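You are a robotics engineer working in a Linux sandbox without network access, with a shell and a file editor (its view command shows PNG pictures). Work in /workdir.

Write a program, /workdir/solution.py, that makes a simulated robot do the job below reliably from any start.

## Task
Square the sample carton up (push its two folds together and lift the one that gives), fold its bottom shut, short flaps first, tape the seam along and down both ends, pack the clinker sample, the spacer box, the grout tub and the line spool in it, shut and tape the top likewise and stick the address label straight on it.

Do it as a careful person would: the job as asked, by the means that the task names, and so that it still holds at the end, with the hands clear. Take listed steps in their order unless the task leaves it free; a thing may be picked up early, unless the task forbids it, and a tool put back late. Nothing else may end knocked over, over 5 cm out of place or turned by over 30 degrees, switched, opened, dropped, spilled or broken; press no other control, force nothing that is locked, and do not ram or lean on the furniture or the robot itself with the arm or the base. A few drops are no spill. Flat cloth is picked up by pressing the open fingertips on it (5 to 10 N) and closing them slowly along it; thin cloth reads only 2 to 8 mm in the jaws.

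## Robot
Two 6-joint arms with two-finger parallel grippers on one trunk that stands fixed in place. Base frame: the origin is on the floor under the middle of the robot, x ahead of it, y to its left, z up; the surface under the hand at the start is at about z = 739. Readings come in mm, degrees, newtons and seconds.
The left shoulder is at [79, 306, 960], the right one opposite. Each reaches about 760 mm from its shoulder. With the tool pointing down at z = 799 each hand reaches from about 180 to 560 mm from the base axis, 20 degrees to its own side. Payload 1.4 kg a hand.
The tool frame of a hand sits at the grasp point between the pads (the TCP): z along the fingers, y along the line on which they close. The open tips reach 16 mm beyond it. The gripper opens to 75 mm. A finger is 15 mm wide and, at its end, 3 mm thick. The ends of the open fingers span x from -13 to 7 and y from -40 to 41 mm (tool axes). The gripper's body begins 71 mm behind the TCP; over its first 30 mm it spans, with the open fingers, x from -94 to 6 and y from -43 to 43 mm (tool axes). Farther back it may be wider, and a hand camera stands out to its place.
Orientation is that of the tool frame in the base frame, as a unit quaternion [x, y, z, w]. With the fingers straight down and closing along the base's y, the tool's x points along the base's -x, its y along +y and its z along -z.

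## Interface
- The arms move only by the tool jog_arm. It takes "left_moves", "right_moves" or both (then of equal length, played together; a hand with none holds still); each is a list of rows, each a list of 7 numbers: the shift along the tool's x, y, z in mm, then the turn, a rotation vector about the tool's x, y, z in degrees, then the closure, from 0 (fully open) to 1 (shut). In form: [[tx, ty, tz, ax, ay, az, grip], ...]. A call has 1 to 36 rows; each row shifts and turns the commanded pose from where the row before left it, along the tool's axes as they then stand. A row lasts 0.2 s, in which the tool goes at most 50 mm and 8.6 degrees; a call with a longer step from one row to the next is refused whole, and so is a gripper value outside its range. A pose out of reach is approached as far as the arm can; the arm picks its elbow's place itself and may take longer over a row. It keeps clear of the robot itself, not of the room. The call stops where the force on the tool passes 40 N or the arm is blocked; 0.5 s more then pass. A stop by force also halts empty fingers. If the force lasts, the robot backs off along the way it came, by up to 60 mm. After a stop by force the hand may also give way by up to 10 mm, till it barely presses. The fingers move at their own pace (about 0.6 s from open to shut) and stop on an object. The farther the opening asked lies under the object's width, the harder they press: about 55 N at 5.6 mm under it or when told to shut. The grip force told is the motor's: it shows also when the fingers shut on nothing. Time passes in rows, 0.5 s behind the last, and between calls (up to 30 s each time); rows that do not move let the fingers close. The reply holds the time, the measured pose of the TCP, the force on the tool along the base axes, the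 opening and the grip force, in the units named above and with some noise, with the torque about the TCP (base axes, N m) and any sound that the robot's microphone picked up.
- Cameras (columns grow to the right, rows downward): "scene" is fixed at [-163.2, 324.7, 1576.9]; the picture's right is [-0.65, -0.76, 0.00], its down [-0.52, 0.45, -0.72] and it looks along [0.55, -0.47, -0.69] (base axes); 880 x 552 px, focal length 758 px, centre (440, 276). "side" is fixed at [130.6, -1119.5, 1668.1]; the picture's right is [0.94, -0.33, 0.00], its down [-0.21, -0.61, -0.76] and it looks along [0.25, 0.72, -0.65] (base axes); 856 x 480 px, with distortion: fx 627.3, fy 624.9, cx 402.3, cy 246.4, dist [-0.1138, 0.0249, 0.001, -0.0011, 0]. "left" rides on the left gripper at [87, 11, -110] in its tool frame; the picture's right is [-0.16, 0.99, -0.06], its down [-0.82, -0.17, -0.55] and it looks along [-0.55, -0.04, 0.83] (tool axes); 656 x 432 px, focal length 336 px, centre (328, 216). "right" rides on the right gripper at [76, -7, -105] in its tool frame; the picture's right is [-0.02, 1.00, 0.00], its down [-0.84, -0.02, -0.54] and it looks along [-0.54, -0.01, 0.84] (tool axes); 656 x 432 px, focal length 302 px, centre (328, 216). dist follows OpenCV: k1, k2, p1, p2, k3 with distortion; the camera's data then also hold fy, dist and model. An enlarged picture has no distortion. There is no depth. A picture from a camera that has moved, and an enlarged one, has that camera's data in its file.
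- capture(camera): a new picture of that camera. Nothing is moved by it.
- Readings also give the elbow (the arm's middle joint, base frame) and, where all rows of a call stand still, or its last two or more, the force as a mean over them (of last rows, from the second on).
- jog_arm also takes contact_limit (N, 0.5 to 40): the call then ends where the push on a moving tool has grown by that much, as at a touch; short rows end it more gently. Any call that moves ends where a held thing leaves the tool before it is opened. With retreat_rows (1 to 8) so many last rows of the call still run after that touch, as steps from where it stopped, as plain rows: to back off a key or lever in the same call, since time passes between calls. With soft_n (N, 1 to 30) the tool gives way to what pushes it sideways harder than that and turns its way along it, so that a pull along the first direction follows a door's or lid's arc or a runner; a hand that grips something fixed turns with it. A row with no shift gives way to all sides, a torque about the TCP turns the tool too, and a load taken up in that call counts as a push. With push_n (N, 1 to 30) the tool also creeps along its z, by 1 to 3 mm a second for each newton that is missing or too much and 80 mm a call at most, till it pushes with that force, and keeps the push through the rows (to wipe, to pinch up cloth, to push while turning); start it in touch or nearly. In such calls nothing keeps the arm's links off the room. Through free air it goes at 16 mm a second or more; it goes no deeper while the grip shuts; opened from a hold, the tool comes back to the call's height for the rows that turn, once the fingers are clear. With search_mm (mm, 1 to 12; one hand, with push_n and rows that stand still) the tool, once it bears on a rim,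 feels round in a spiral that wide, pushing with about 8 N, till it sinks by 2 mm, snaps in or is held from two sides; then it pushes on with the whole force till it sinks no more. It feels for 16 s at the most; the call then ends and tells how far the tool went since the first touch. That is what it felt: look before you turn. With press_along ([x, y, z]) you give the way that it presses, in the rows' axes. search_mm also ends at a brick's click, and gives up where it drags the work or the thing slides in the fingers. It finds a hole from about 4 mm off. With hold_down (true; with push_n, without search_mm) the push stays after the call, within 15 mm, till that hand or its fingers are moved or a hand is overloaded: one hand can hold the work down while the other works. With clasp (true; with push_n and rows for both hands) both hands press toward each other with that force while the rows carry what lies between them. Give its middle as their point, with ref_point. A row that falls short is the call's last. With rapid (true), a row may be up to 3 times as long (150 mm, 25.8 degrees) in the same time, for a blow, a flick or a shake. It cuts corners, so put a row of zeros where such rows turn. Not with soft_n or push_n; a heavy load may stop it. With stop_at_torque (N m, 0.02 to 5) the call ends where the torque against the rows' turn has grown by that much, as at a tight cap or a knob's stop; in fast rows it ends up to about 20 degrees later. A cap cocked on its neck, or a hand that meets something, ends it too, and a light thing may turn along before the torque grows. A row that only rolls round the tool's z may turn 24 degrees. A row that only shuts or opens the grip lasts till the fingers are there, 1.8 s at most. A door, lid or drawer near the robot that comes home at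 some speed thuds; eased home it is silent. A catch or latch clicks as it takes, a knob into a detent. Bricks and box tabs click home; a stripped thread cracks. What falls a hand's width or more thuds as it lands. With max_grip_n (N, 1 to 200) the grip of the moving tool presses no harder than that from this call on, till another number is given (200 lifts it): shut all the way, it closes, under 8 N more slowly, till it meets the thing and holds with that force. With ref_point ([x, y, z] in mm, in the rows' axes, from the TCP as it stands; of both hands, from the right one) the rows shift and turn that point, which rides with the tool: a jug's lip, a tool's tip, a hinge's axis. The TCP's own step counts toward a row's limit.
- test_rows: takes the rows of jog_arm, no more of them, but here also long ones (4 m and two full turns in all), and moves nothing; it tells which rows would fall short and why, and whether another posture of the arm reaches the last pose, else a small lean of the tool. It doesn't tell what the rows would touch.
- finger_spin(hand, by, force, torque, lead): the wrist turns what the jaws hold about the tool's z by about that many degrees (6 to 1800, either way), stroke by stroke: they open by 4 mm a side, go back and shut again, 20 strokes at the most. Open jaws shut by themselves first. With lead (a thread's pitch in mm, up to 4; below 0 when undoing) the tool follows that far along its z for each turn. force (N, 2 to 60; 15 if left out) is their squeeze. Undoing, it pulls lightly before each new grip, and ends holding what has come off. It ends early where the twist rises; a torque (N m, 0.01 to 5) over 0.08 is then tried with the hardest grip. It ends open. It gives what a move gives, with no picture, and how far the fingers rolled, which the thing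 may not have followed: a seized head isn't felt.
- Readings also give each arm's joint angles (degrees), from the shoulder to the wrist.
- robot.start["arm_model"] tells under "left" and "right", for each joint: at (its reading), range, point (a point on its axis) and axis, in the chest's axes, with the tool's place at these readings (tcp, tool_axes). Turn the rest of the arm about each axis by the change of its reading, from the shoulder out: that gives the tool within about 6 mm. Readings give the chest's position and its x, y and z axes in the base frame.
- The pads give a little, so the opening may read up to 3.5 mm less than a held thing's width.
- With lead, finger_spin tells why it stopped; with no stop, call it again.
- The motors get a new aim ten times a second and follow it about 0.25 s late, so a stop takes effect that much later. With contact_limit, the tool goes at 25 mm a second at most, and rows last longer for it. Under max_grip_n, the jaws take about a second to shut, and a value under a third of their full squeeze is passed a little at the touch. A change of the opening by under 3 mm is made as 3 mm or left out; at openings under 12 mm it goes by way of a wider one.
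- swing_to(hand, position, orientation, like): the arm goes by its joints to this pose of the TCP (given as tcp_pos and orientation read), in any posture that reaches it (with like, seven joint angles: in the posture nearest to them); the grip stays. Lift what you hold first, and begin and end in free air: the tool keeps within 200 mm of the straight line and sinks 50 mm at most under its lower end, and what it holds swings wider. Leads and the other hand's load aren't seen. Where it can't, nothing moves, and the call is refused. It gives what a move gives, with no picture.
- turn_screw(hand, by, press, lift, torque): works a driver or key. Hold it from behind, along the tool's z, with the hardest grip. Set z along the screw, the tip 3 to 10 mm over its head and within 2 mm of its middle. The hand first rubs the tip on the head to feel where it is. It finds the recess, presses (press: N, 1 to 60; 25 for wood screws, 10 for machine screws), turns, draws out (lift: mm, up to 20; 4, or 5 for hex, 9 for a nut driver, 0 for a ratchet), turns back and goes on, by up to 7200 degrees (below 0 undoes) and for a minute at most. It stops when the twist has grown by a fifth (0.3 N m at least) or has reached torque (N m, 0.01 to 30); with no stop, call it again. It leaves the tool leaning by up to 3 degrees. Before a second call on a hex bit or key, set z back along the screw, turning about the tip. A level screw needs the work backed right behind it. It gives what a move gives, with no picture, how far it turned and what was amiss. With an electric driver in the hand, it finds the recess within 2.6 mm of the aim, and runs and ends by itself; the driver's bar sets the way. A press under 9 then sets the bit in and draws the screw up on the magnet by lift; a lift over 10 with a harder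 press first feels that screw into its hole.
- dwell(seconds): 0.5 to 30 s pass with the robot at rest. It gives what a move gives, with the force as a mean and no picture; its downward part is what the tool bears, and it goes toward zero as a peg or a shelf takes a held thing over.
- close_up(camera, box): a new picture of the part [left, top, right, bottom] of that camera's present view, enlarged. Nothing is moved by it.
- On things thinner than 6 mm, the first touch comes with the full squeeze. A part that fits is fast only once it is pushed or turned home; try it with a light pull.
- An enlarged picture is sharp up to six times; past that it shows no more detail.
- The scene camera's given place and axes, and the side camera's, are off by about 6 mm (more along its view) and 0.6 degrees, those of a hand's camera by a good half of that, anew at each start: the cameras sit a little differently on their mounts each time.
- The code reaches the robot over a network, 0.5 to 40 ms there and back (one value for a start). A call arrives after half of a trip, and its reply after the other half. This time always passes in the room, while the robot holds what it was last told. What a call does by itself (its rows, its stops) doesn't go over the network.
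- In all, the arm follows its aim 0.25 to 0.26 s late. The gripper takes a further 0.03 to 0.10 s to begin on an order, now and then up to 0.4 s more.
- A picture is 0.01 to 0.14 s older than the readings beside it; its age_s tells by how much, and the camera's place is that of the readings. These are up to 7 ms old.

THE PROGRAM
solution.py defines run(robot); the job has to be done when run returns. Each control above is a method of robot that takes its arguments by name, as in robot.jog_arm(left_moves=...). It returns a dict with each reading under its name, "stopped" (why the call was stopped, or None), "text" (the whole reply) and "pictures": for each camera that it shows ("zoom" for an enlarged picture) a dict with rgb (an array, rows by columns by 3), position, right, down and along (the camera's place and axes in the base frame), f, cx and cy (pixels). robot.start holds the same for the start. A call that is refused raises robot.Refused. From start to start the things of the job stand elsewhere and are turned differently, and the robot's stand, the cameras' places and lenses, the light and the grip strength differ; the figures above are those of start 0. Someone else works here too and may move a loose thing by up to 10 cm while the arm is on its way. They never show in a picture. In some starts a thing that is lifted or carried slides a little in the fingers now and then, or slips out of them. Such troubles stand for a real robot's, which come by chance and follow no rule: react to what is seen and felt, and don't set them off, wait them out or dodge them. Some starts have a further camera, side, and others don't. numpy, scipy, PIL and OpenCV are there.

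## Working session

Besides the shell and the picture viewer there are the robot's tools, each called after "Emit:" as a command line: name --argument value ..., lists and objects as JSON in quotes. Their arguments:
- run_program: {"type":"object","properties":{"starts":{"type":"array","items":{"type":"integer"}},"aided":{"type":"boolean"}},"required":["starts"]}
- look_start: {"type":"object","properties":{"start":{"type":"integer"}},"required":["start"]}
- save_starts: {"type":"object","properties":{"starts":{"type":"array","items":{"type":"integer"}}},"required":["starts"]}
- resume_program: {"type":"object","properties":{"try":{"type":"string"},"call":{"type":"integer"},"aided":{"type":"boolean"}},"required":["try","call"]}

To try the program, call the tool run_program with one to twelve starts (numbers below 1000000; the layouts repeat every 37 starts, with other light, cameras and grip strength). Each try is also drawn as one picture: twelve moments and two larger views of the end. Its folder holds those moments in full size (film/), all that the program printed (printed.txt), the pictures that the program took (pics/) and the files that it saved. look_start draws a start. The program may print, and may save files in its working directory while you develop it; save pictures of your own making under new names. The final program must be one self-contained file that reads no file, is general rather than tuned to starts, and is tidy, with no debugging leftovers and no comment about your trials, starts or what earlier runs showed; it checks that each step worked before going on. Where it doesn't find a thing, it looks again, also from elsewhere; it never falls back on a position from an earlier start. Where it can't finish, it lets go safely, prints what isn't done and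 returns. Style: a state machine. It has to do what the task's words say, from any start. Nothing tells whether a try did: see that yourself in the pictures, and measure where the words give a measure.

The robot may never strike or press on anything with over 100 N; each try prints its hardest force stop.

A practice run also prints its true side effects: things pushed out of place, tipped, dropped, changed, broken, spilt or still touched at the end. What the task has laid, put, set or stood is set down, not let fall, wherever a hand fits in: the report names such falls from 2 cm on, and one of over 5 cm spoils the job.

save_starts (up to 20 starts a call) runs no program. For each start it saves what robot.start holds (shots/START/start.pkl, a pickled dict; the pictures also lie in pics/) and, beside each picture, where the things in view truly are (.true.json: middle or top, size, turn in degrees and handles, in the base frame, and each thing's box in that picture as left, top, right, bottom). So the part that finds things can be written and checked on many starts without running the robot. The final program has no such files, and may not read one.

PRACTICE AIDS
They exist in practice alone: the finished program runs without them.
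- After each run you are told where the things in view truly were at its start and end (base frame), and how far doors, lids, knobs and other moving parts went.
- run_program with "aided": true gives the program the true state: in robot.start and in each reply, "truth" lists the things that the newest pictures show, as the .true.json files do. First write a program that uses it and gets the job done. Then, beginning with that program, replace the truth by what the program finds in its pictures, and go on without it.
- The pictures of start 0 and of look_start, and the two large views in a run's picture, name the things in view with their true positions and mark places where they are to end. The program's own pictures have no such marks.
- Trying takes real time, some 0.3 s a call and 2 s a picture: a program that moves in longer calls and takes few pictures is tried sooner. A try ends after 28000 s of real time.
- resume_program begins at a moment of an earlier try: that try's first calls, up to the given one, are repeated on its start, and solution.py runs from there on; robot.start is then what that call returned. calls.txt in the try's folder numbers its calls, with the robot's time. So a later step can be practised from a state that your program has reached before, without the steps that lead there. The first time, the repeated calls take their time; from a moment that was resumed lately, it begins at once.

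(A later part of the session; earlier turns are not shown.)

Emit:
run_program --starts '[0,36,22]' --aided true

```text
start 0: the program ran to its end; ended at 177 s after 145 calls; force stops 0; side effects: none; picture: runs/059_start0/film.png
truly, at the start (base frame, mm): sample carton middle [371.0, -266.0, 741.0], turned -67.0 degrees; clinker sample middle [297.0, 3.0, 752.0], turned -118.0 degrees; sample carton inside top [330.0, -283.0, 823.0], turned -67.0 degrees; spacer box middle [438.0, -25.0, 756.0], turned 131.0 degrees; grout tub middle [436.0, 98.0, 757.0], turned 67.0 degrees; line spool middle [345.0, 128.0, 758.0], turned 23.0 degrees; address label middle [547.0, 17.0, 815.0], turned -89.0 degrees; sample carton left bottom flap middle [279.0, -272.0, 748.0], turned to 0.0 degrees (shut 90.0, open 0.0); sample carton front bottom flap middle [287.0, -301.0, 741.0], turned to 0.0 degrees (shut 90.0, open 0.0); sample carton left wall middle [359.0, -238.0, 748.0], turned to 2.0 degrees (shut 90.0, open 0.0); sample carton left top flap middle [440.0, -205.0, 748.0], turned to 0.0 degrees (shut 90.0, open 0.0); sample carton front top flap middle [455.0, -231.0, 741.0], turned to 0.0 degrees (shut 90.0, open 0.0); sample carton back bottom flap middle [348.0, -449.0, 751.0], turned to 0.0 degrees (shut 90.0, open 0.0); sample carton back wall middle [432.0, -414.0, 751.0], turned to 178.0 degrees (shut 90.0, open 0.0); sample carton right bottom flap middle [363.0, -475.0, 744.0], turned to -0.0 degrees (shut 90.0, open 0.0); crayon pack middle [484.0, 227.0, 750.0], turned -27.0 degrees
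truly, at the end (base frame, mm): clinker sample middle [297.0, 3.0, 752.0], turned -118.0 degrees; sample carton inside top [323.0, -272.0, 824.0], turned -69.0 degrees; spacer box middle [438.0, -25.0, 756.0], turned 131.0 degrees; grout tub middle [436.0, 98.0, 757.0], turned 67.0 degrees; line spool middle [345.0, 128.0, 758.0], turned 23.0 degrees; address label middle [547.0, 17.0, 815.0], turned -89.0 degrees; sample carton left wall middle [353.0, -228.0, 749.0], turned to 2.0 degrees (shut 90.0, open 0.0); sample carton right wall middle [433.0, -433.0, 743.0], turned to 2.0 degrees (shut 90.0, open 0.0); red tape gun middle [515.0, -620.0, 768.0], turned 63.0 degrees; sample carton left top flap middle [435.0, -196.0, 749.0], turned to 0.0 degrees (shut 90.0, open 0.0); sample carton back wall middle [422.0, -405.0, 750.0], turned to 178.0 degrees (shut 90.0, open 0.0); sample carton right top flap middle [515.0, -401.0, 744.0], turned to 0.1 degrees (shut 90.0, open 0.0); sample carton left bottom flap middle [272.0, -259.0, 749.0], turned to 0.1 degrees (shut 90.0, open 0.0); sample carton right bottom flap middle [352.0, -465.0, 744.0], turned to 0.3 degrees (shut 90.0, open 0.0); sample carton front top flap middle [449.0, -223.0, 742.0], turned to 0.2 degrees (shut 90.0, open 0.0); sample carton back top flap middle [507.0, -372.0, 750.0], turned to 0.1 degrees (shut 90.0, open 0.0)
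truly, parts that move: sample carton left bottom flap turns from 90 (shut) to 0 (open) degrees: 0 at the start, 0 to 0.1 on the way, 0.1 at the end; sample carton front bottom flap turns from 90 (shut) to 0 (open) degrees: 0 at the start, 0 to 0.1 on the way, 0.1 at the end; sample carton left wall turns from 90 (shut) to 0 (open) degrees: 2 at the start, 2 to 2 on the way, 2 at the end; sample carton left top flap turns from 90 (shut) to 0 (open) degrees: 0 at the start, 0 to 0 on the way, 0 at the end; sample carton front top flap turns from 90 (shut) to 0 (open) degrees: 0 at the start, 0 to 0.2 on the way, 0.2 at the end; sample carton back bottom flap turns from 90 (shut) to 0 (open) degrees: 0 at the start, 0 to 0 on the way, 0 at the end; sample carton back wall turns from 90 (shut) to 0 (open) degrees: 178 at the start, 178 to 178 on the way, 178 at the end; sample carton right bottom flap turns from 90 (shut) to 0 (open) degrees: -0 at the start, -0 to 0.3 on the way, 0.3 at the end

start 36: the program ran to its end; ended at 305 s after 241 calls; force stops 0; side effects: none; picture: runs/059_start36/film.png
truly, at the start (base frame, mm): sample carton middle [454.0, -229.0, 736.0], turned -87.0 degrees; clinker sample middle [391.0, 38.0, 746.0], turned -137.0 degrees; sample carton inside top [409.0, -232.0, 818.0], turned -87.0 degrees; spacer box middle [485.0, 0.0, 751.0], turned -88.0 degrees; grout tub middle [397.0, 191.0, 752.0], turned 133.0 degrees; line spool middle [513.0, 118.0, 753.0], turned 117.0 degrees; address label middle [609.0, 68.0, 809.0], turned -99.0 degrees; sample carton left bottom flap middle [365.0, -204.0, 743.0], turned to 0.0 degrees (shut 90.0, open 0.0); sample carton front bottom flap middle [363.0, -234.0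, 736.0], turned to 0.0 degrees (shut 90.0, open 0.0); sample carton left wall middle [452.0, -199.0, 743.0], turned to 2.0 degrees (shut 90.0, open 0.0); sample carton back bottom flap middle [372.0, -394.0, 746.0], turned to 0.0 degrees (shut 90.0, open 0.0); sample carton right bottom flap middle [378.0, -424.0, 739.0], turned to -0.0 degrees (shut 90.0, open 0.0); sample carton back wall middle [463.0, -389.0, 746.0], turned to 178.0 degrees (shut 90.0, open 0.0); sample carton left top flap middle [539.0, -194.0, 743.0], turned to 0.0 degrees (shut 90.0, open 0.0); crayon pack middle [551.0, 246.0, 746.0], turned 14.0 degrees; sample carton right wall middle [465.0, -419.0, 739.0], turned to 2.0 degrees (shut 90.0, open 0.0)
truly, at the end (base frame, mm): sample carton middle [475.0, -199.0, 736.0], turned -21.0 degrees; clinker sample middle [391.0, 38.0, 746.0], turned -137.0 degrees; sample carton inside top [459.0, -241.0, 818.0], turned -21.0 degrees; spacer box middle [487.0, 5.0, 751.0], turned -91.0 degrees; grout tub middle [397.0, 191.0, 752.0], turned 133.0 degrees; line spool middle [513.0, 118.0, 753.0], turned 117.0 degrees; address label middle [609.0, 68.0, 809.0], turned -99.0 degrees; sample carton left bottom flap middle [406.0, -266.0, 777.0], turned to -0.7 degrees (shut 90.0, open 0.0); sample carton left top flap middle [469.0, -103.0, 777.0], turned to -0.9 degrees (shut 90.0, open 0.0); sample carton left wall middle [438.0, -185.0, 777.0], turned to 27.4 degrees (shut 90.0, open 0.0); sample carton front bottom flap middle [442.0, -284.0, 737.0], turned to 1.0 degrees (shut 90.0, open 0.0); sample carton front top flap middle [508.0, -114.0, 737.0], turned to 1.0 degrees (shut 90.0, open 0.0); sample carton back bottom flap middle [575.0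, -335.0, 814.0], turned to -0.4 degrees (shut 90.0, open 0.0); sample carton back top flap middle [641.0, -165.0, 814.0], turned to 0.1 degrees (shut 90.0, open 0.0); sample carton back wall middle [608.0, -250.0, 814.0], turned to 152.6 degrees (shut 90.0, open 0.0); label feeder middle [634.0, 64.0, 772.0], turned -99.0 degrees
truly, parts that move: sample carton left bottom flap turns from 90 (shut) to 0 (open) degrees: 0 at the start, -0.7 to 0 on the way, -0.7 at the end; sample carton front bottom flap turns from 90 (shut) to 0 (open) degrees: 0 at the start, 0 to 1 on the way, 1 at the end; sample carton left wall turns from 90 (shut) to 0 (open) degrees: 2 at the start, 2 to 94.5 on the way, 27.4 at the end; sample carton back bottom flap turns from 90 (shut) to 0 (open) degrees: 0 at the start, -8.8 to 6.1 on the way, -0.4 at the end; sample carton right bottom flap turns from 90 (shut) to 0 (open) degrees: -0 at the start, -3.4 to 0.4 on the way, 0.4 at the end; sample carton back wall turns from 90 (shut) to 0 (open) degrees: 178 at the start, 85.5 to 178 on the way, 152.6 at the end; sample carton left top flap turns from 90 (shut) to 0 (open) degrees: 0 at the start, -0.9 to 0 on the way, -0.9 at the end; sample carton right wall turns from 90 (shut) to 0 (open) degrees: 2 at the start, 2 to 94.5 on the way, 27.4 at the end

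start 22: the program ran to its end; ended at 270 s after 204 calls; force stops 0; side effects: none; picture: runs/059_start22/film.png
truly, at the start (base frame, mm): sample carton middle [459.0, -255.0, 737.0], turned -131.0 degrees; clinker sample middle [288.0, 45.0, 747.0], turned 85.0 degrees; sample carton inside top [426.0, -225.0, 818.0], turned -131.0 degrees; spacer box middle [364.0, 7.0, 753.0], turned -84.0 degrees; grout tub middle [398.0, 148.0, 754.0], turned 155.0 degrees; line spool middle [261.0, 175.0, 752.0], turned -116.0 degrees; address label middle [494.0, 32.0, 810.0], turned -112.0 degrees; sample carton front bottom flap middle [390.0, -195.0, 737.0], turned to 0.0 degrees (shut 90.0, open 0.0); sample carton left bottom flap middle [413.0, -175.0, 743.0], turned to 0.0 degrees (shut 90.0, open 0.0); sample carton back bottom flap middle [285.0, -316.0, 746.0], turned to 0.0 degrees (shut 90.0, open 0.0); sample carton left wall middle [479.0, -232.0, 743.0], turned to 2.0 degrees (shut 90.0, open 0.0); sample carton right bottom flap middle [269.0, -341.0, 739.0], turned to -0.0 degrees (shut 90.0, open 0.0); sample carton back wall middle [354.0, -375.0, 746.0], turned to 178.0 degrees (shut 90.0, open 0.0); sample carton right wall middle [335.0, -398.0, 739.0], turned to 2.0 degrees (shut 90.0, open 0.0); sample carton left top flap middle [545.0, -289.0, 743.0], turned to 0.0 degrees (shut 90.0, open 0.0); sample carton front top flap middle [528.0, -315.0, 737.0], turned to 0.0 degrees (shut 90.0, open 0.0)
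truly, at the end (base frame, mm): sample carton middle [410.0, -304.0, 737.0], turned -130.0 degrees; clinker sample middle [288.0, 45.0, 747.0], turned 85.0 degrees; sample carton inside top [376.0, -276.0, 818.0], turned -130.0 degrees; spacer box middle [364.0, 7.0, 753.0], turned -84.0 degrees; grout tub middle [398.0, 148.0, 754.0], turned 155.0 degrees; line spool middle [261.0, 175.0, 752.0], turned -116.0 degrees; address label middle [494.0, 32.0, 810.0], turned -112.0 degrees; sample carton back bottom flap middle [238.0, -369.0, 746.0], turned to 0.2 degrees (shut 90.0, open 0.0); sample carton back wall middle [308.0, -427.0, 746.0], turned to 178.0 degrees (shut 90.0, open 0.0); sample carton right bottom flap middle [221.0, -394.0, 739.0], turned to 0.1 degrees (shut 90.0, open 0.0); sample carton right wall middle [288.0, -450.0, 739.0], turned to 2.0 degrees (shut 90.0, open 0.0); sample carton back top flap middle [378.0, -486.0, 746.0], turned to 0.2 degrees (shut 90.0, open 0.0); sample carton front bottom flap middle [340.0, -246.0, 737.0], turned to 0.5 degrees (shut 90.0, open 0.0); label feeder middle [518.0, 22.0, 772.0], turned -112.0 degrees; sample carton left bottom flap middle [363.0, -225.0, 743.0], turned to -0.1 degrees (shut 90.0, open 0.0); sample carton left wall middle [430.0, -281.0, 743.0], turned to 2.0 degrees (shut 90.0, open 0.0)
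truly, parts that move: sample carton front bottom flap turns from 90 (shut) to 0 (open) degrees: 0 at the start, 0 to 0.5 on the way, 0.5 at the end; sample carton left bottom flap turns from 90 (shut) to 0 (open) degrees: 0 at the start, -0.1 to 0 on the way, -0.1 at the end; sample carton back bottom flap turns from 90 (shut) to 0 (open) degrees: 0 at the start, 0 to 0.2 on the way, 0.2 at the end; sample carton left wall turns from 90 (shut) to 0 (open) degrees: 2 at the start, 2 to 10.5 on the way, 2 at the end; sample carton right bottom flap turns from 90 (shut) to 0 (open) degrees: -0 at the start, -0 to 0.1 on the way, 0.1 at the end; sample carton back wall turns from 90 (shut) to 0 (open) degrees: 178 at the start, 169.5 to 178 on the way, 178 at the end; sample carton right wall turns from 90 (shut) to 0 (open) degrees: 2 at the start, 2 to 10.5 on the way, 2 at the end; sample carton left top flap turns from 90 (shut) to 0 (open) degrees: 0 at the start, 0 to 0.1 on the way, 0.1 at the end
```

```bash
cd /workdir && cat runs/059_*/log.txt | cut -c1-220 && ls runs/059_start0 && wc -l src/*.py exp/*.py
```

```text
1 SURVEY
  gauge (-9 6 0) 0.7 resid 0.7 W (445, -250, 25) ['scene', 'side']
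117 CLEAR
117 SQUARE
  130 sq2 d(0 0 0)(0 0 0) W2 F 0 -0 ? 0 L(-6 203 1)f(4 2 0)w0.0 R(0 -199 -7)f(1 0 0)w0.0 
  133 sq3 d(0 9 -1)(0 0 0) W2 F 0 -0 ? 0 L(-7 195 2)f(5 3 0)w0.0 R(0 -193 -7)f(-1 -2 -1)w0.0 
  136 sq4 d(1 12 0)(0 0 0) W2 F 0 -0 ? 0 L(-6 189 2)f(8 12 0)w0.0 R(-2 -188 -7)f(1 -7 1)w0.0 
  139 sq5 d(3 13 1)(-1 0 0) W2 F 0 -0 ? 0 L(-4 187 0)f(9 20 2)w0.0 R(-3 -184 -7)f(-1 -16 0)w0.0 
  142 sq6 d(8 13 2)(-1 0 2) W2 F 0 -0 ? 0 L(-2 185 -2)f(11 25 2)w0.0 R(-4 -181 -7)f(1 -23 1)w0.0 
  TROUBLE stopped in row 6 (right hand): the arm was blocked (hand on something outside); the commanded pose is now the measured one
  146 trouble d(0 13 4)(-2 0 0) W2 F 0 0 0 ? L(-3 193 -2)f(1 2 0)w0.0 R(16 -205 -19)f(1 0 0)w0.0 
  File "solution.py", line 1515, in square
    self.rig.move({hand: path[first:last] for hand, path in paths.items()}, step=5 if first < 4 else 9, hold=hold)
    ~~~~~~~~~~~~~^^^^^^^^^^^^^^^^^^^^^^^^^^^^^^^^^^^^^^^^^^^^^^^^^^^^^^^^^^^^^^^^^^^^^^^^^^^^^^^^^^^^^^^^^^^^^^^^^
  File "solution.py", line 583, in move
    self.jog({hand: part[first:first + 36] for hand, part in rows.items()}, options)
    ~~~~~~~~^^^^^^^^^^^^^^^^^^^^^^^^^^^^^^^^^^^^^^^^^^^^^^^^^^^^^^^^^^^^^^^^^^^^^^^^
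  File "solution.py", line 601, in jog
    raise Trouble(stop)
<run_path>.Trouble: stopped in row 6 (right hand): the arm was blocked (hand on something outside); the commanded pose is now the measured one

1 SURVEY
  gauge (-17 1 0) -0.3 resid 1.0 W (445, -250, 25) ['scene', 'side']
117 CLEAR
117 SQUARE
  132 sq2 d(-1 0 1)(0 0 0) W2 F 0 -0 0 0 L(-1 215 -10)f(1 0 1)w0.0 R(-3 -198 10)f(1 0 0)w0.0 
  135 sq3 d(-1 11 1)(0 0 0) W2 F 0 -0 0 0 L(-2 202 -9)f(2 0 1)w0.0 R(-5 -194 11)f(2 -1 0)w0.0 
  138 sq4 d(-1 20 1)(1 0 0) W2 F 0 -0 0 0 L(-1 185 -11)f(5 9 3)w0.0 R(-5 -191 12)f(1 -7 0)w0.0 
  141 sq5 d(3 20 2)(1 0 1) W2 F 0 -0 0 0 L(-1 179 -12)f(5 15 1)w0.0 R(-4 -188 11)f(-2 -14 -2)w0.0 
  144 sq6 d(8 20 2)(1 0 3) W2 F 0 -0 0 0 L(-1 172 -12)f(6 22 -2)w0.0 R(-4 -185 13)f(0 -20 0)w0.0 
  147 sq7 d(11 21 3)(1 0 0) W10 F -0 -0 0 -0 L(-12 166 -11)f(8 29 -1)w0.0 R(8 -183 13)f(2 -27 -1)w0.0 
  150 sq8 d(22 21 1)(1 0 4) W9 F -0 -0 0 -0 L(-10 188 -11)f(1 4 -3)w0.0 R(5 -190 12)f(-1 -5 0)w0.0 
  153 sq11 d(-1 19 -2)(2 0 0) W2 F -0 0 0 0 L(-2 192 -11)f(2 0 1)w0.0 R(130 -104 15)f(0 -1 2)w0.0 
  156 sq15 d(0 -69 3)(1 0 0) W2 F -0 ? 0 0 L(-1 195 -11)f(0 0 2)w0.0 R(133 -14 8)f(0 0 0)w0.0 
  159 sq18 d(-1 -70 4)(1 0 0) W2 F -0 0 0 0 L(73 203 -12)f(0 0 -1)w0.0 R(171 -177 11)f(-2 1 1)w0.0 
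  169 track (394 -308 -40) W48 (0 0 0 0) q0.21 | true d(-57 -24 5)(0 0 0) W2 F -0 0 0 0
169 STAND
  180 light d(-57 -24 5)(0 0 0) W2 F -0 0 0 0 R(108 5 93)f(0 0 0)w0.0 
  185 pinch d(-57 -24 5)(0 0 0) W2 F -0 0 0 0 R(218 72 44)f(-1 0 0)w0.0 
  203 track (451 -263 24) W27 (1 1 1 0) q0.13 | true d(-142 -48 -124)(-50 -80 -50) W2 F -0 0 0 0
203 OVERFOLD
  TROUBLE there is no room to hold the long flaps
  205 trouble d(-142 -48 -124)(-50 -80 -50) W2 F -0 0 0 0 
             ~~~^^^^^^
  File "solution.py", line 1562, in overfold
    paths[hand] = choose(ways, lambda path: min(hand.margin(path, self.rig.obstacles(CARTON)), hand.margin(path[:2], width=40) + 5),
                  ~~~~~~^^^^^^^^^^^^^^^^^^^^^^^^^^^^^^^^^^^^^^^^^^^^^^^^^^^^^^^^^^^^^^^^^^^^^^^^^^^^^^^^^^^^^^^^^^^^^^^^^^^^^^^^^^^^
                         "hold the long flaps", enough=9)
                         ^^^^^^^^^^^^^^^^^^^^^^^^^^^^^^^^
  File "solution.py", line 35, in choose
    raise Trouble(f"there is no room to {purpose}")
<run_path>.Trouble: there is no room to hold the long flaps

1 SURVEY
  gauge (-9 0 0) -0.2 resid 1.1 W (470, -225, 28) ['scene', 'side']
117 CLEAR
117 SQUARE
  130 sq2 d(0 0 -1)(0 0 0) W2 F 0 -0 ? 0 L(-5 205 -8)f(2 2 0)w0.0 R(-4 -198 -9)f(1 0 0)w0.0 
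  133 sq3 d(0 10 -1)(0 0 0) W2 F 0 -0 ? 0 L(-6 195 -7)f(3 0 -1)w0.0 R(-5 -193 -9)f(-1 -1 -2)w0.0 
  136 sq4 d(1 15 -4)(-2 0 0) W2 F 0 -0 0 0 L(-4 187 1)f(6 11 0)w0.0 R(-6 -188 -8)f(-1 -9 0)w0.0 
  139 sq5 d(3 15 -2)(-2 0 0) W4 F 0 -0 0 0 L(-7 185 1)f(7 19 4)w0.0 R(-3 -184 -8)f(1 -15 0)w0.0 
  142 sq6 d(9 16 -1)(-3 0 0) W8 F 0 -0 0 0 L(-12 182 2)f(8 24 0)w0.0 R(1 -181 -8)f(2 -20 3)w0.0 
  145 sq7 d(13 17 -1)(-3 0 0) W11 F 0 -0 0 0 L(-15 179 1)f(10 34 6)w0.0 R(5 -177 -9)f(4 -27 1)w0.0 
  148 sq8 d(22 17 -2)(-2 0 4) W7 F 0 -0 0 0 L(-12 188 1)f(5 4 0)w0.0 R(2 -188 -9)f(0 -6 -2)w0.0 
  151 sq11 d(70 29 -15)(2 -1 20) W5 F 0 -0 0 0 L(-9 192 1)f(4 -2 0)w0.0 R(0 -185 -8)f(-1 -10 0)w0.0 
  154 sq15 d(79 107 -8)(-1 -1 -1) W94 F 0 -0 1 0 L(-85 105 1)f(1 3 0)w0.0 R(54 -110 -5)f(0 -2 -1)w0.0 
  157 sq18 d(46 34 -8)(-1 0 0) W38 F 0 -0 1 0 L(27 180 3)f(0 0 0)w0.0 R(122 -191 -6)f(1 -1 -2)w0.0 
  167 track (451 -211 2) W37 (0 0 0 0) q0.52 | true d(0 0 -1)(0 0 0) W38 F 0 -0 1 0
167 STAND
  178 light d(-5 1 -4)(-1 3 0) W30 F 0 -0 1 -9 R(41 -67 99)f(0 0 0)w18.9 
  183 pinch d(59 37 -19)(7 33 5) W27 F 0 -0 1 -6 R(41 -70 97)f(0 0 0)w2.6 
  201 track (482 -203 41) W27 (2 1 1 0) q0.13 | true d(23 -50 -89)(22 -88 22) W27 F -1 ? 1 -0
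201 OVERFOLD
  220 pinch d(23 -50 -89)(22 -88 22) W27 F -1 ? 1 -0 L(199 1 -26)f(0 -1 0)w0.0 R(186 93 14)f(0 0 1)w49.7 
  223 pinch d(23 -50 -89)(22 -88 22) W27 F -1 ? 1 -0 L(199 1 -26)f(0 -1 0)w0.0 R(183 93 10)f(0 0 0)w0.0 
  226 over d(23 -50 -89)(22 -88 22) W27 F -1 0 1 -0 L(196 93 -80)f(0 -2 1)w0.0 R(186 15 130)f(-1 1 0)w0.0 
  242 track (465 -224 28) W86 (1 0 0 0) q0.12 | true d(58 -33 -89)(31 -86 31) W27 F -1 ? 1 -0
calls.txt
film
film.png
log.txt
p01_trouble.png
pics
printed.txt
solution.py
  130 src/a_base.py
  201 src/b_arm.py
   60 src/c_view.py
  232 src/d_rig.py
  135 src/e_calib.py
  156 src/f_find.py
   87 src/g_things.py
  137 src/h_poses.py
  116 src/i_scene.py
  131 src/j_porter.py
  194 src/k_job.py
   49 exp/dev.py
   85 exp/job.py
   13 exp/s1.py
 1726 total
```

```bash
cd /workdir && cat src/k_job.py
```

```text
# ---------------------------------------------------------------- the job

WORK_PLACES = ((490, -195, 31), (470, -225, 28), (445, -250, 25), (500, -150, 33), (520, -185, 32), (425, -270, 23))
HAND_OVER = vec(340, 20)


def swept(frame, xs, ys):
    """Balls that cover a rectangle on the bench."""
    x, y = (np.linspace(low + 20, high - 20, int(high - low) // 30) for low, high in (xs, ys))
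    return carried(frame, np.array([(*point, 20, 20) for point in itertools.product(x, y)]))


def work_space(place):
    """The part of the bench that the carton and the hands need at a work place."""
    return np.vstack([swept(placed(*place), (-115, 120), (-150, 150)), swept(placed(*place), (-85, 0), (-230, -150)),
                      swept(placed(*place), (-40, 40), (140, 200))])


class Job:
    """The state machine: each state is a method that does and checks one step and returns the next state."""

    def __init__(self, robot):
        self.rig = Rig(robot)
        self.left, self.right = self.rig.hands
        self.scene = Scene(self.rig)
        self.porter = Porter(self.rig, self.scene)
        self.work_place = self.gun_home = None

    def run(self):
        state = self.survey
        while state:
            state = state()

    # ---- shared moves

    def watch(self, hand):
        """Stand by, looking at the carton."""
        hand.travel(self.scene.viewpoint(hand, self.scene.carton.frame[:3, 3], 420, 50 * (hand is self.right)), 75)

    def inspect(self, **doubts):
        for hand in self.rig.hands:
            self.watch(hand)
        self.right.move(self.right.aim)
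        return self.scene.track(**doubts)

    def park(self, name, keep_out):
        """Bring an item to the free place nearest to where both hands reach."""
        limit = self.scene.places[FEEDER][1] + 230
        spots = sorted(itertools.product(range(240, 600, 20), np.arange(-160, limit, 20)), key=lambda spot: norm(spot - HAND_OVER))
        places = ((*spot, yaw) for spot in spots for yaw in KINDS[name].yaws[::3])
        goals = list(itertools.islice(self.porter.free_places(name, places, keep_out), 0, 24, 3))
        if not goals:
            raise Trouble(f"there is no room to set the {name} aside")
        self.scene.locate(name, self.porter.bring(name, self.rig.hands, goals))

    def shift_gun(self, places, keep_out):
        goals = list(itertools.islice(self.porter.free_places(GUN, places, keep_out), 30))
        if not goals:
            raise Trouble("there is no room for the tape gun")
        self.scene.locate(GUN, self.porter.bring(GUN, [self.right], goals))

    # ---- states

    def survey(self):
        views = self.scene.survey()
        for name in KINDS:
            self.scene.find(name, views)
        self.gun_home = self.scene.places[GUN]

        def merit(place):
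            space = work_space(place)
            footing = apply(inverse(self.scene.edge) @ placed(*place), (-84, END, 0))[0]
            crowd = sum(block_clearance(space, self.rig.things[name]) < 0 for name in (*LOADS, GUN))
            return min(footing, block_clearance(space, self.rig.things[FEEDER]), 25) - 3 * crowd

        self.work_place = max(WORK_PLACES, key=merit)
        return self.clear

    def squaring_paths(self):
        """Both hands' ways in opening the flat carton, and the carton at each of their poses."""
        x, y, yaw = self.scene.carton.place
        folds = placed(x, y, yaw - 90)
        fixed, loose = self.rig.obstacles("backdrop", CARTON, GUN, *LOADS), self.rig.obstacles("backdrop", CARTON)

        def plans():
            for slide, aside in itertools.product((0, 45, 90, 130), (0, -35)):
                stages = [SQUARING[0]] * 3 + SQUARING + SQUARING[-1:]
                cartons = [Carton(*apply(folds, stage.slid * slide * X)[:2], yaw, True, False, stage.corner) for stage in stages]
                risen = {k: cartons[k].blocks() for k in (3, 14, 17)}

                def score(hand, path):
                    margin = hand.margin(path, fixed, 0)
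                    if margin > 0:
                        bodies = {k: hand.body_at(path[k], 0) for k in risen}
                        margin = min(margin, *(block_clearance(body[body[:, 3] > 8], risen[k]) + 5 for k, body in bodies.items()))
                    return min(margin, max(4, hand.margin(path, loose, 0))) if margin > 4 else margin

                stops = itertools.product((0, 20, 40, 55, 70), (30, 40, 20, 50, 60, 68), (-90, 90, -60, -35, 0))
                pushes = itertools.product((0.5, 0.25, 0), (0, 6, 12), (0, 12, -12, 24, -24, 36, -36), (-90, 90))
                yield cartons, [best_of((way(hand, folds, slide, aside, *option) for option in options), functools.partial(score, hand), 6)
                                for hand, way, options in ((self.left, fold_stop, stops), (self.right, fold_push, pushes))]

        cartons, ways = choose(plans(), lambda plan: min(margin for _, margin in plan[1]), "square the carton up", enough=4)
        return {hand: path for hand, (path, _) in zip(self.rig.hands, ways)}, cartons

    def clear(self):
        """Set aside what lies where the hands or the carton have to go."""
        hands = [hand.body_at(aim, 0) for hand, path in self.squaring_paths()[0].items() for aim in path]
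        keep_out = np.vstack([work_space(self.work_place), *hands])
        for name in sorted(LOADS, key=lambda name: -self.scene.places[name][1]):
            if block_clearance(keep_out, self.rig.things[name]) < 5:
                self.park(name, keep_out)
                return self.clear
        if block_clearance(keep_out, self.rig.things[GUN]) < 5:
            shifts = itertools.product(range(-150, 61, 15), range(-150, 1, 15), range(-30, 31, 15))
            self.shift_gun(self.scene.places[GUN] + sorted(shifts, key=norm), keep_out)
            return self.clear
        return self.square

    def square(self):
        """Push the two folds together, lift the one that gives and lead it over."""
        paths, cartons = self.squaring_paths()
        for hand, path in paths.items():
            hand.travel(path[0], 0)
            hand.move(path[1], step=15)
            hand.settle()
        for first, last, hold in ((2, 3, 2), (3, 4, 2), (4, 5, 0), (5, 6, 0), (6, 7, 0), (7, 8, 0), (8, 11, 0), (11, 15, 0), (15, 18, 12), (18, 99, 0)):
            self.rig.move({hand: path[first:last] for hand, path in paths.items()}, step=5 if first < 4 else 9, hold=hold)
            probe(self, 'sq%d' % first)
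        self.scene.note_carton(cartons[-1])
        if self.inspect(shift=10, turn=3, corner=12).corner < 30:
            raise Trouble("the carton did not open")
        return self.stand

    def stand(self):
        """Pinch the upper flap of the lying carton and roll the carton upright at the work place."""
        carton = self.scene.carton
        upright = Carton(*self.work_place, False, carton.sealed, carton.corner)
        options = {self.right: ((20, 30, 40, 50), (0, 8, 16, 24), (0, 20, -20, 35, -35), (0, 40, -30), (0, 180)),
                   self.left: ((20, 30, 40), (0,), (45, 55), (55,), (0,))}
        ways = ((hand, raising(carton, upright, y, aside, roll, droop, lean))
                for hand in options for droop, lean, aside, y, roll in itertools.product(*options[hand]))

        def score(way):
            hand, path = way
            margin = hand.margin(path[:2], self.rig.obstacles("backdrop"), 75)
            return margin if margin < -3 else min(margin, hand.margin(path[2:], self.rig.obstacles("backdrop", CARTON), 50))

        hand, path = choose(ways, score, "stand the carton up", enough=10)
        hand.other.travel(REST[hand.other.side])
        hand.travel(path[0], 75)
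        hand.move(path[1], step=10)
        hand.settle()
        hand.grip(0, 10, hold=5)
        probe(self, 'light')
        hand.move(*path[2:5], step=10)
        self.pinch(hand)
        hand.move(*path[5:-1], step=15, hold=2)
        hand.grip(50, hold=2)
        self.scene.note_carton(upright)
        hand.move(path[-1], step=12)
        self.inspect(shift=12, turn=5, corner=0 if carton.sealed else 10, flaps=4)
        return self.pack if carton.sealed else self.overfold

    def pinch(self, hand):
        hand.grip(0, hold=3)
        probe(self, 'pinch')

    def overfold(self):
        """Shear the standing tube beyond square by its long flaps, so that it springs back to square."""
        carton, paths = self.scene.carton, {}
        for hand, way, options in ((self.left, 1, ((0,), (45, 52, 60, 66), (50, 40), (0,))),
                                   (self.right, -1, ((0, 8, 16), (-20, 0, -35), (-40,), (0, 180)))):
            ways = (shearing(carton, self.work_place, way, y, aside, roll, lean) for lean, aside, y, roll in itertools.product(*options))
            paths[hand] = choose(ways, lambda path: min(hand.margin(path, self.rig.obstacles(CARTON)), hand.margin(path[:2], width=40) + 5),
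                                 "hold the long flaps", enough=9)
        for hand, path in paths.items():
            hand.travel(path[0], 50)
            hand.move(path[1], step=10)
            hand.settle()
        for hand in paths:
            self.pinch(hand)
        self.rig.move({hand: path[2:7] for hand, path in paths.items()}, step=10, hold=15)
        probe(self, 'over')
        self.rig.move({hand: path[7:-1] for hand, path in paths.items()}, step=10, hold=1)
        self.left.jaws = self.right.jaws = 50
        self.rig.move({hand: [hand.aim] for hand in paths}, hold=3)
        self.scene.note_carton(Carton(*self.work_place, False, False, 87))
        self.rig.move({hand: path[-1:] for hand, path in paths.items()}, step=12)
        if self.inspect(shift=8, turn=3, corner=5, flaps=4).corner < 83:
            raise Trouble("the carton does not stay square")
        return None
```

```bash
cd /workdir && cat src/a_base.py src/d_rig.py
```

```text
import collections
import functools
import itertools
import math

import cv2
import numpy as np
from scipy import ndimage, sparse, spatial
from scipy.spatial.transform import Rotation

X, Y, Z = np.eye(3)
SIDES = ("left", "right")
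BENCH_HEIGHT = 739.0


class Trouble(Exception):
    """A step did not work out."""


def best_of(options, score, enough):
    """The first option that scores well enough, else the best one, with its score."""
    best, top = None, -math.inf
    for option in options:
        value = score(option)
        if value > top:
            best, top = option, value
        if value >= enough:
            break
    return best, top


def choose(options, score, purpose, enough=15.0, least=-3.0):
    best, top = best_of(options, score, enough)
    if top < least:
        raise Trouble(f"there is no room to {purpose}")
    return best


# ---------------------------------------------------------------- geometry

def vec(*values):
    return np.array(values, float)


def norm(v):
    return float(np.linalg.norm(v))


def unit(v):
    v = np.asarray(v, float)
    return v / np.linalg.norm(v, axis=-1, keepdims=True)


def wrap(angle, period=360.0):
    return (angle + period / 2) % period - period / 2


def sin(angle):
    return math.sin(math.radians(angle))


def cos(angle):
    return math.cos(math.radians(angle))


def atan2(y, x):
    return math.degrees(math.atan2(y, x))


def heading(v):
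    return atan2(v[1], v[0])


def rot(turn):
    """Rotation matrix of a rotation vector in degrees."""
    return cv2.Rodrigues(np.radians(np.asarray(turn, float)))[0]


def turn_of(matrix):
    """Rotation vector in degrees of a rotation matrix or pose."""
    return Rotation.from_matrix(matrix[:3, :3]).as_rotvec(degrees=True)


def pose(position=(0, 0, 0), axes=None):
    out = np.eye(4)
    out[:3, 3] = position
    if axes is not None:
        out[:3, :3] = axes[:3, :3]
    return out


def inverse(frame):
    return pose(-frame[:3, :3].T @ frame[:3, 3], frame[:3, :3].T)


def apply(frame, points):
    return np.asarray(points, float) @ frame[:3, :3].T + frame[:3, 3]


def shifted(frame, by):
    """The pose moved along the axes that it is given in."""
    return pose(frame[:3, 3] + by, frame)


def about(point, turn):
    """The motion that turns by a rotation vector about a point."""
    point, matrix = np.asarray(point, float), rot(turn)
    return pose(point - matrix @ point, matrix)


def axes_zx(z, x):
    """Axes with the given z and with x as near to the given one as can be."""
    z = unit(z)
    y = unit(np.cross(z, x))
    return np.column_stack([np.cross(y, z), y, z])


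def blend(a, b, share):
    turn = turn_of(a[:3, :3].T @ b[:3, :3])
    return pose(a[:3, 3] + share * (b[:3, 3] - a[:3, 3]), a[:3, :3] @ rot(share * turn))


def gap(a, b):
    """Distance and angle between two poses."""
    return norm(a[:3, 3] - b[:3, 3]), norm(turn_of(a[:3, :3].T @ b[:3, :3]))


def pointing(yaw, pitch=0.0, roll=0.0):
    """Tool axes: fingers down, then raised by pitch toward the heading yaw, rolled about themselves."""
    return rot(yaw * Z) @ rot(-pitch * Y) @ np.diag([-1.0, 1.0, -1.0]) @ rot(roll * Z)


# ---------------------------------------------------------------- motion

Aim = collections.namedtuple("Aim", "tool give")


def as_aim(target):
    return target if isinstance(target, Aim) else Aim(target, np.zeros(6))


class Hand:
    """One arm. Its targets are true tool poses, or aims that also exert a force."""

    FRICTION = vec(0.15, 0.3, 0.22, 0.2, 0.27, 0.25)

    def __init__(self, rig, side, start):
        self.rig, self.side = rig, side
        self.model, self.chain = (Chain(start["arm_model"][side], vec(*start["chest position"])) for _ in range(2))
        self.chain.base = pose(-BENCH_HEIGHT * Z)
        self.take(start)
        self.camera = inverse(self.read) @ camera_pose(start["pictures"][side])
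        self.mount = np.eye(4)
        self.jaws = self.width
        self.load, self.weight, self.load_centre = np.zeros((0, 4)), 0.0, np.zeros(3)
        self.start_from_here()

    def take(self, reply):
        self.read = pose(reply[self.side + "_tcp_pos"], Rotation.from_quat(reply[self.side + "_orientation"]).as_matrix())
        self.joints = np.array(reply[self.side + "_joint angles"])[Chain.USED]
        self.force = np.array(reply.get(self.side + "_mean force", reply[self.side + "_wrist_force"]))
        self.width = reply[self.side + "_gripper_width"]

    def start_from_here(self):
        self.command, self.aim, self.lead, self.adrift = self.read, Aim(self.tool, -self.sag(self.tool)), np.zeros(6), True

    def carry(self, balls=(), weight=0.0, centre=(0, 0, 0)):
        """Tell what the hand holds: its balls, its weight and where that acts, in the tool frame."""
        tool, give = self.aim.tool, self.aim.give + self.sag(self.aim.tool)
        self.load, self.weight, self.load_centre = np.reshape(balls, (-1, 4)), weight, centre
        self.aim = Aim(tool, give - self.sag(tool))

    def sag(self, tool):
        return self.pushing(tool, apply(tool, self.load_centre), self.weight * Z).give if self.weight else np.zeros(6)

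    @property
    def other(self):
        return self.rig.right if self is self.rig.left else self.rig.left

    @property
    def tool(self):
        """Where the tool truly is."""
        return self.chain.forward(self.joints + self.chain.droop(self.joints))

    def shape(self, width=None):
        lens = self.camera[:3, 3] - 7 * self.camera[:3, 2]
        width = max(self.width, self.jaws) if width is None else width
        return np.vstack([[(*lens, 17)], string_of_balls(lens, vec(5, 0, -115), 6, 4)[1:], hand_balls(round(width)), self.load])

    def body(self):
        return self.chain.balls(self.joints, self.shape())

    def pushing(self, tool, point, force):
        return Aim(tool, self.chain.give(self.chain.solve(tool)[0], point, force))

    def readings_for(self, tool):
        joints, spare = self.chain.solve(tool)
        if spare < -8:
            raise Trouble(f"the {self.side} hand cannot reach {tool[:3, 3].round()}")
        return joints - self.chain.droop(joints)

    def command_for(self, joints, aim):
        low, high = self.model.range.T
        joints = joints + aim.give + self.sag(aim.tool)
        return self.model.forward(np.clip(joints, np.maximum(low + 1, vec(-180, -180, 22, -180, 0, -180)), high - 1))

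    def rows_to(self, aim, count):
        """Rows (command, aim, lead) to an aim; each joint is led on by as much as its friction holds it back."""
        start, out = self.aim, []
        before = self.readings_for(start.tool)
        for share in np.linspace(0, 1, count + 1)[1:]:
            self.aim = Aim(blend(start.tool, aim.tool, share), start.give + share * (aim.give - start.give))
            joints = self.readings_for(self.aim.tool)
            self.lead = np.clip(self.lead + joints - before,
                                np.minimum(self.lead, -self.FRICTION), np.maximum(self.lead, self.FRICTION))
            out.append((self.command_for(joints + self.lead, self.aim), self.aim, self.lead))
            before = joints
        return out

    def move(self, *targets, **how):
        return self.rig.move({self: targets}, **how)

    def settle(self):
        """In free air, take out the error that friction has left."""
        for gain in (1.0, 0.8):
            if gap(self.tool, self.aim.tool)[0] < 1.8:
                break
            self.lead = self.lead + gain * np.clip(self.readings_for(self.aim.tool) - self.joints, -1, 1)
            self.move(self.aim, hold=1)

    def grip(self, width, force=200.0, hold=1):
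        self.jaws = width
        return self.move(self.aim, hold=hold, max_grip_n=force)

    def clearance(self, joints, blocks=None, width=None):
        """Room around the arm in one posture or a stack of them."""
        balls = self.chain.balls(joints, self.shape(width))
        return np.minimum(block_clearance(balls, self.rig.obstacles() if blocks is None else blocks),
                          block_clearance(balls[..., :-3, :], trunk(self.chain.base)) - 15)

    def margin(self, targets, blocks=None, width=None):
        """How well the arm can take all these poses: its least room in mm, a degree to a joint's end counting as 3."""
        postures, least = [], math.inf
        for target in targets:
            joints, spare = self.chain.solve(as_aim(target).tool)
            if spare < 0:
                return spare - 100
            postures.append(joints)
            least = min(least, 3 * spare)
        return min(least, self.clearance(np.array(postures), blocks, width).min())

    def choose(self, paths, purpose, width=None, but=(), **limits):
        """The first of several lists of targets that the arm can take well, not minding some things."""
        blocks = self.rig.obstacles("backdrop", *but)
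        return choose(paths, lambda path: self.margin(path, blocks, width), purpose, **limits)

    def body_at(self, target, width=None):
        return self.chain.balls(self.chain.solve(as_aim(target).tool)[0], self.shape(width))

    def free_room(self, joints):
        return np.minimum(self.clearance(joints), ball_clearance(self.chain.balls(joints, self.shape()), self.other.body()))

    def travel(self, target, jaws=None, step=35.0):
        """Go to a pose round all known obstacles."""
        tool = as_aim(target).tool
        if jaws is not None:
            self.jaws = jaws
        way = route(self.chain, self.chain.solve(self.aim.tool)[0], self.chain.solve(tool)[0], self.free_room)
        if way is None:
            raise Trouble(f"the {self.side} hand finds no free way to {tool[:3, 3].round()}")
        self.lead = np.clip(self.lead, -self.FRICTION, self.FRICTION)
        self.move(*self.chain.forward(way[:-1]), tool, step=step)
        if self.adrift:
            self.adrift = False
            self.rig.call("swing_to", hand=self.side, position=self.command[:3, 3].tolist(),
                          orientation=Rotation.from_matrix(self.command[:3, :3]).as_quat().tolist(),
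                          like=np.insert(self.joints, 2, 0).tolist())


class Rig:
    """Both arms, the cameras and the things (name: blocks) that the arms have to keep off."""

    def __init__(self, robot):
        self.robot = robot
        self.left, self.right = self.hands = [Hand(self, side, robot.start) for side in SIDES]
        self.fixed = {name: View(name, picture, shifted(camera_pose(picture), -BENCH_HEIGHT * Z), [])
                      for name, picture in robot.start["pictures"].items() if name not in SIDES}
        self.things = {}
        self.heard = ""

    def obstacles(self, *but):
        return [block for name, blocks in self.things.items() if name not in but for block in blocks]

    def call(self, control, **arguments):
        try:
            reply = getattr(self.robot, control)(**arguments)
        except self.robot.Refused as refusal:
            raise Trouble(f"{control} was refused: {refusal}") from None
        for hand in self.hands:
            if hand.side + "_tcp_pos" in reply:
                hand.take(reply)
        self.heard += str(reply.get("heard", ""))
        return reply

    def move(self, paths, step=35.0, turn=7.0, hold=0, **options):
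        """Lead one hand or both (hand: targets) through their targets in step, straight from each to the next."""
        before = {hand: (hand.aim, hand.lead) for hand in paths}
        rows = {hand: [] for hand in paths}
        try:
            for targets in zip(*paths.values()):
                aims = dict(zip(paths, map(as_aim, targets)))
                gaps = [gap(*(hand.command_for(hand.readings_for(a.tool), a) for a in (hand.aim, aim)))
                        for hand, aim in aims.items()]
                count = max(1, *(math.ceil(max(way / step, angle / turn)) for way, angle in gaps))
                for hand, aim in aims.items():
                    rows[hand] += hand.rows_to(aim, count)
        finally:
            for hand in paths:
                hand.aim, hand.lead = before[hand]
        rows = {hand: part + part[-1:] * hold for hand, part in rows.items()}
        for first in range(0, len(rows[hand]), 36):
            self.jog({hand: part[first:first + 36] for hand, part in rows.items()}, options)

    def jog(self, rows, options):
        moves = {}
        for hand, part in rows.items():
            commands = [hand.command] + [row[0] for row in part]
            steps = [inverse(a) @ b for a, b in zip(commands, commands[1:])]
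            closure = min(1.0, max(0.0, 1 - hand.jaws / 75))
            moves[hand.side + "_moves"] = [np.round([*s[:3, 3], *turn_of(s), closure], 7).tolist() for s in steps]
        verdict = self.call("test_rows", **moves)["text"]
        if "fall short" in verdict:
            raise Trouble(verdict)
        stop = self.call("jog_arm", **moves, **options)["stopped"]
        for hand, part in rows.items():
            hand.command, hand.aim, hand.lead = part[-1]
            if stop:
                hand.start_from_here()
        if stop:
            raise Trouble(stop)

    def view_of(self, camera, picture):
        if camera in SIDES:
            hand = self.hands[SIDES.index(camera)]
            correction = hand.tool @ hand.mount @ inverse(hand.model.forward(hand.joints))
        else:
            correction = self.fixed[camera].frame @ inverse(self.fixed[camera].told)
        return View(camera, picture, correction @ camera_pose(picture), [hand.body() for hand in self.hands])

    def see(self, camera):
        return self.view_of(camera, self.call("capture", camera=camera)["pictures"][camera])

    def close_ups(self, centre, radius):
        """Enlarged pictures of a ball of space from the fixed cameras."""
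        views = []
        for camera, whole in self.fixed.items():
            middle, reach, size = whole.project(centre), radius / whole.scale(centre), whole.rgb.shape[1::-1]
            box = np.clip([middle - reach, middle + reach], 0, size).astype(int)
            if (box[1] - box[0]).min() > max(16, 0.6 * reach):
                reply = self.call("close_up", camera=camera, box=box.ravel().tolist())
                views.append(self.view_of(camera, reply["pictures"]["zoom"]))
        return views
```

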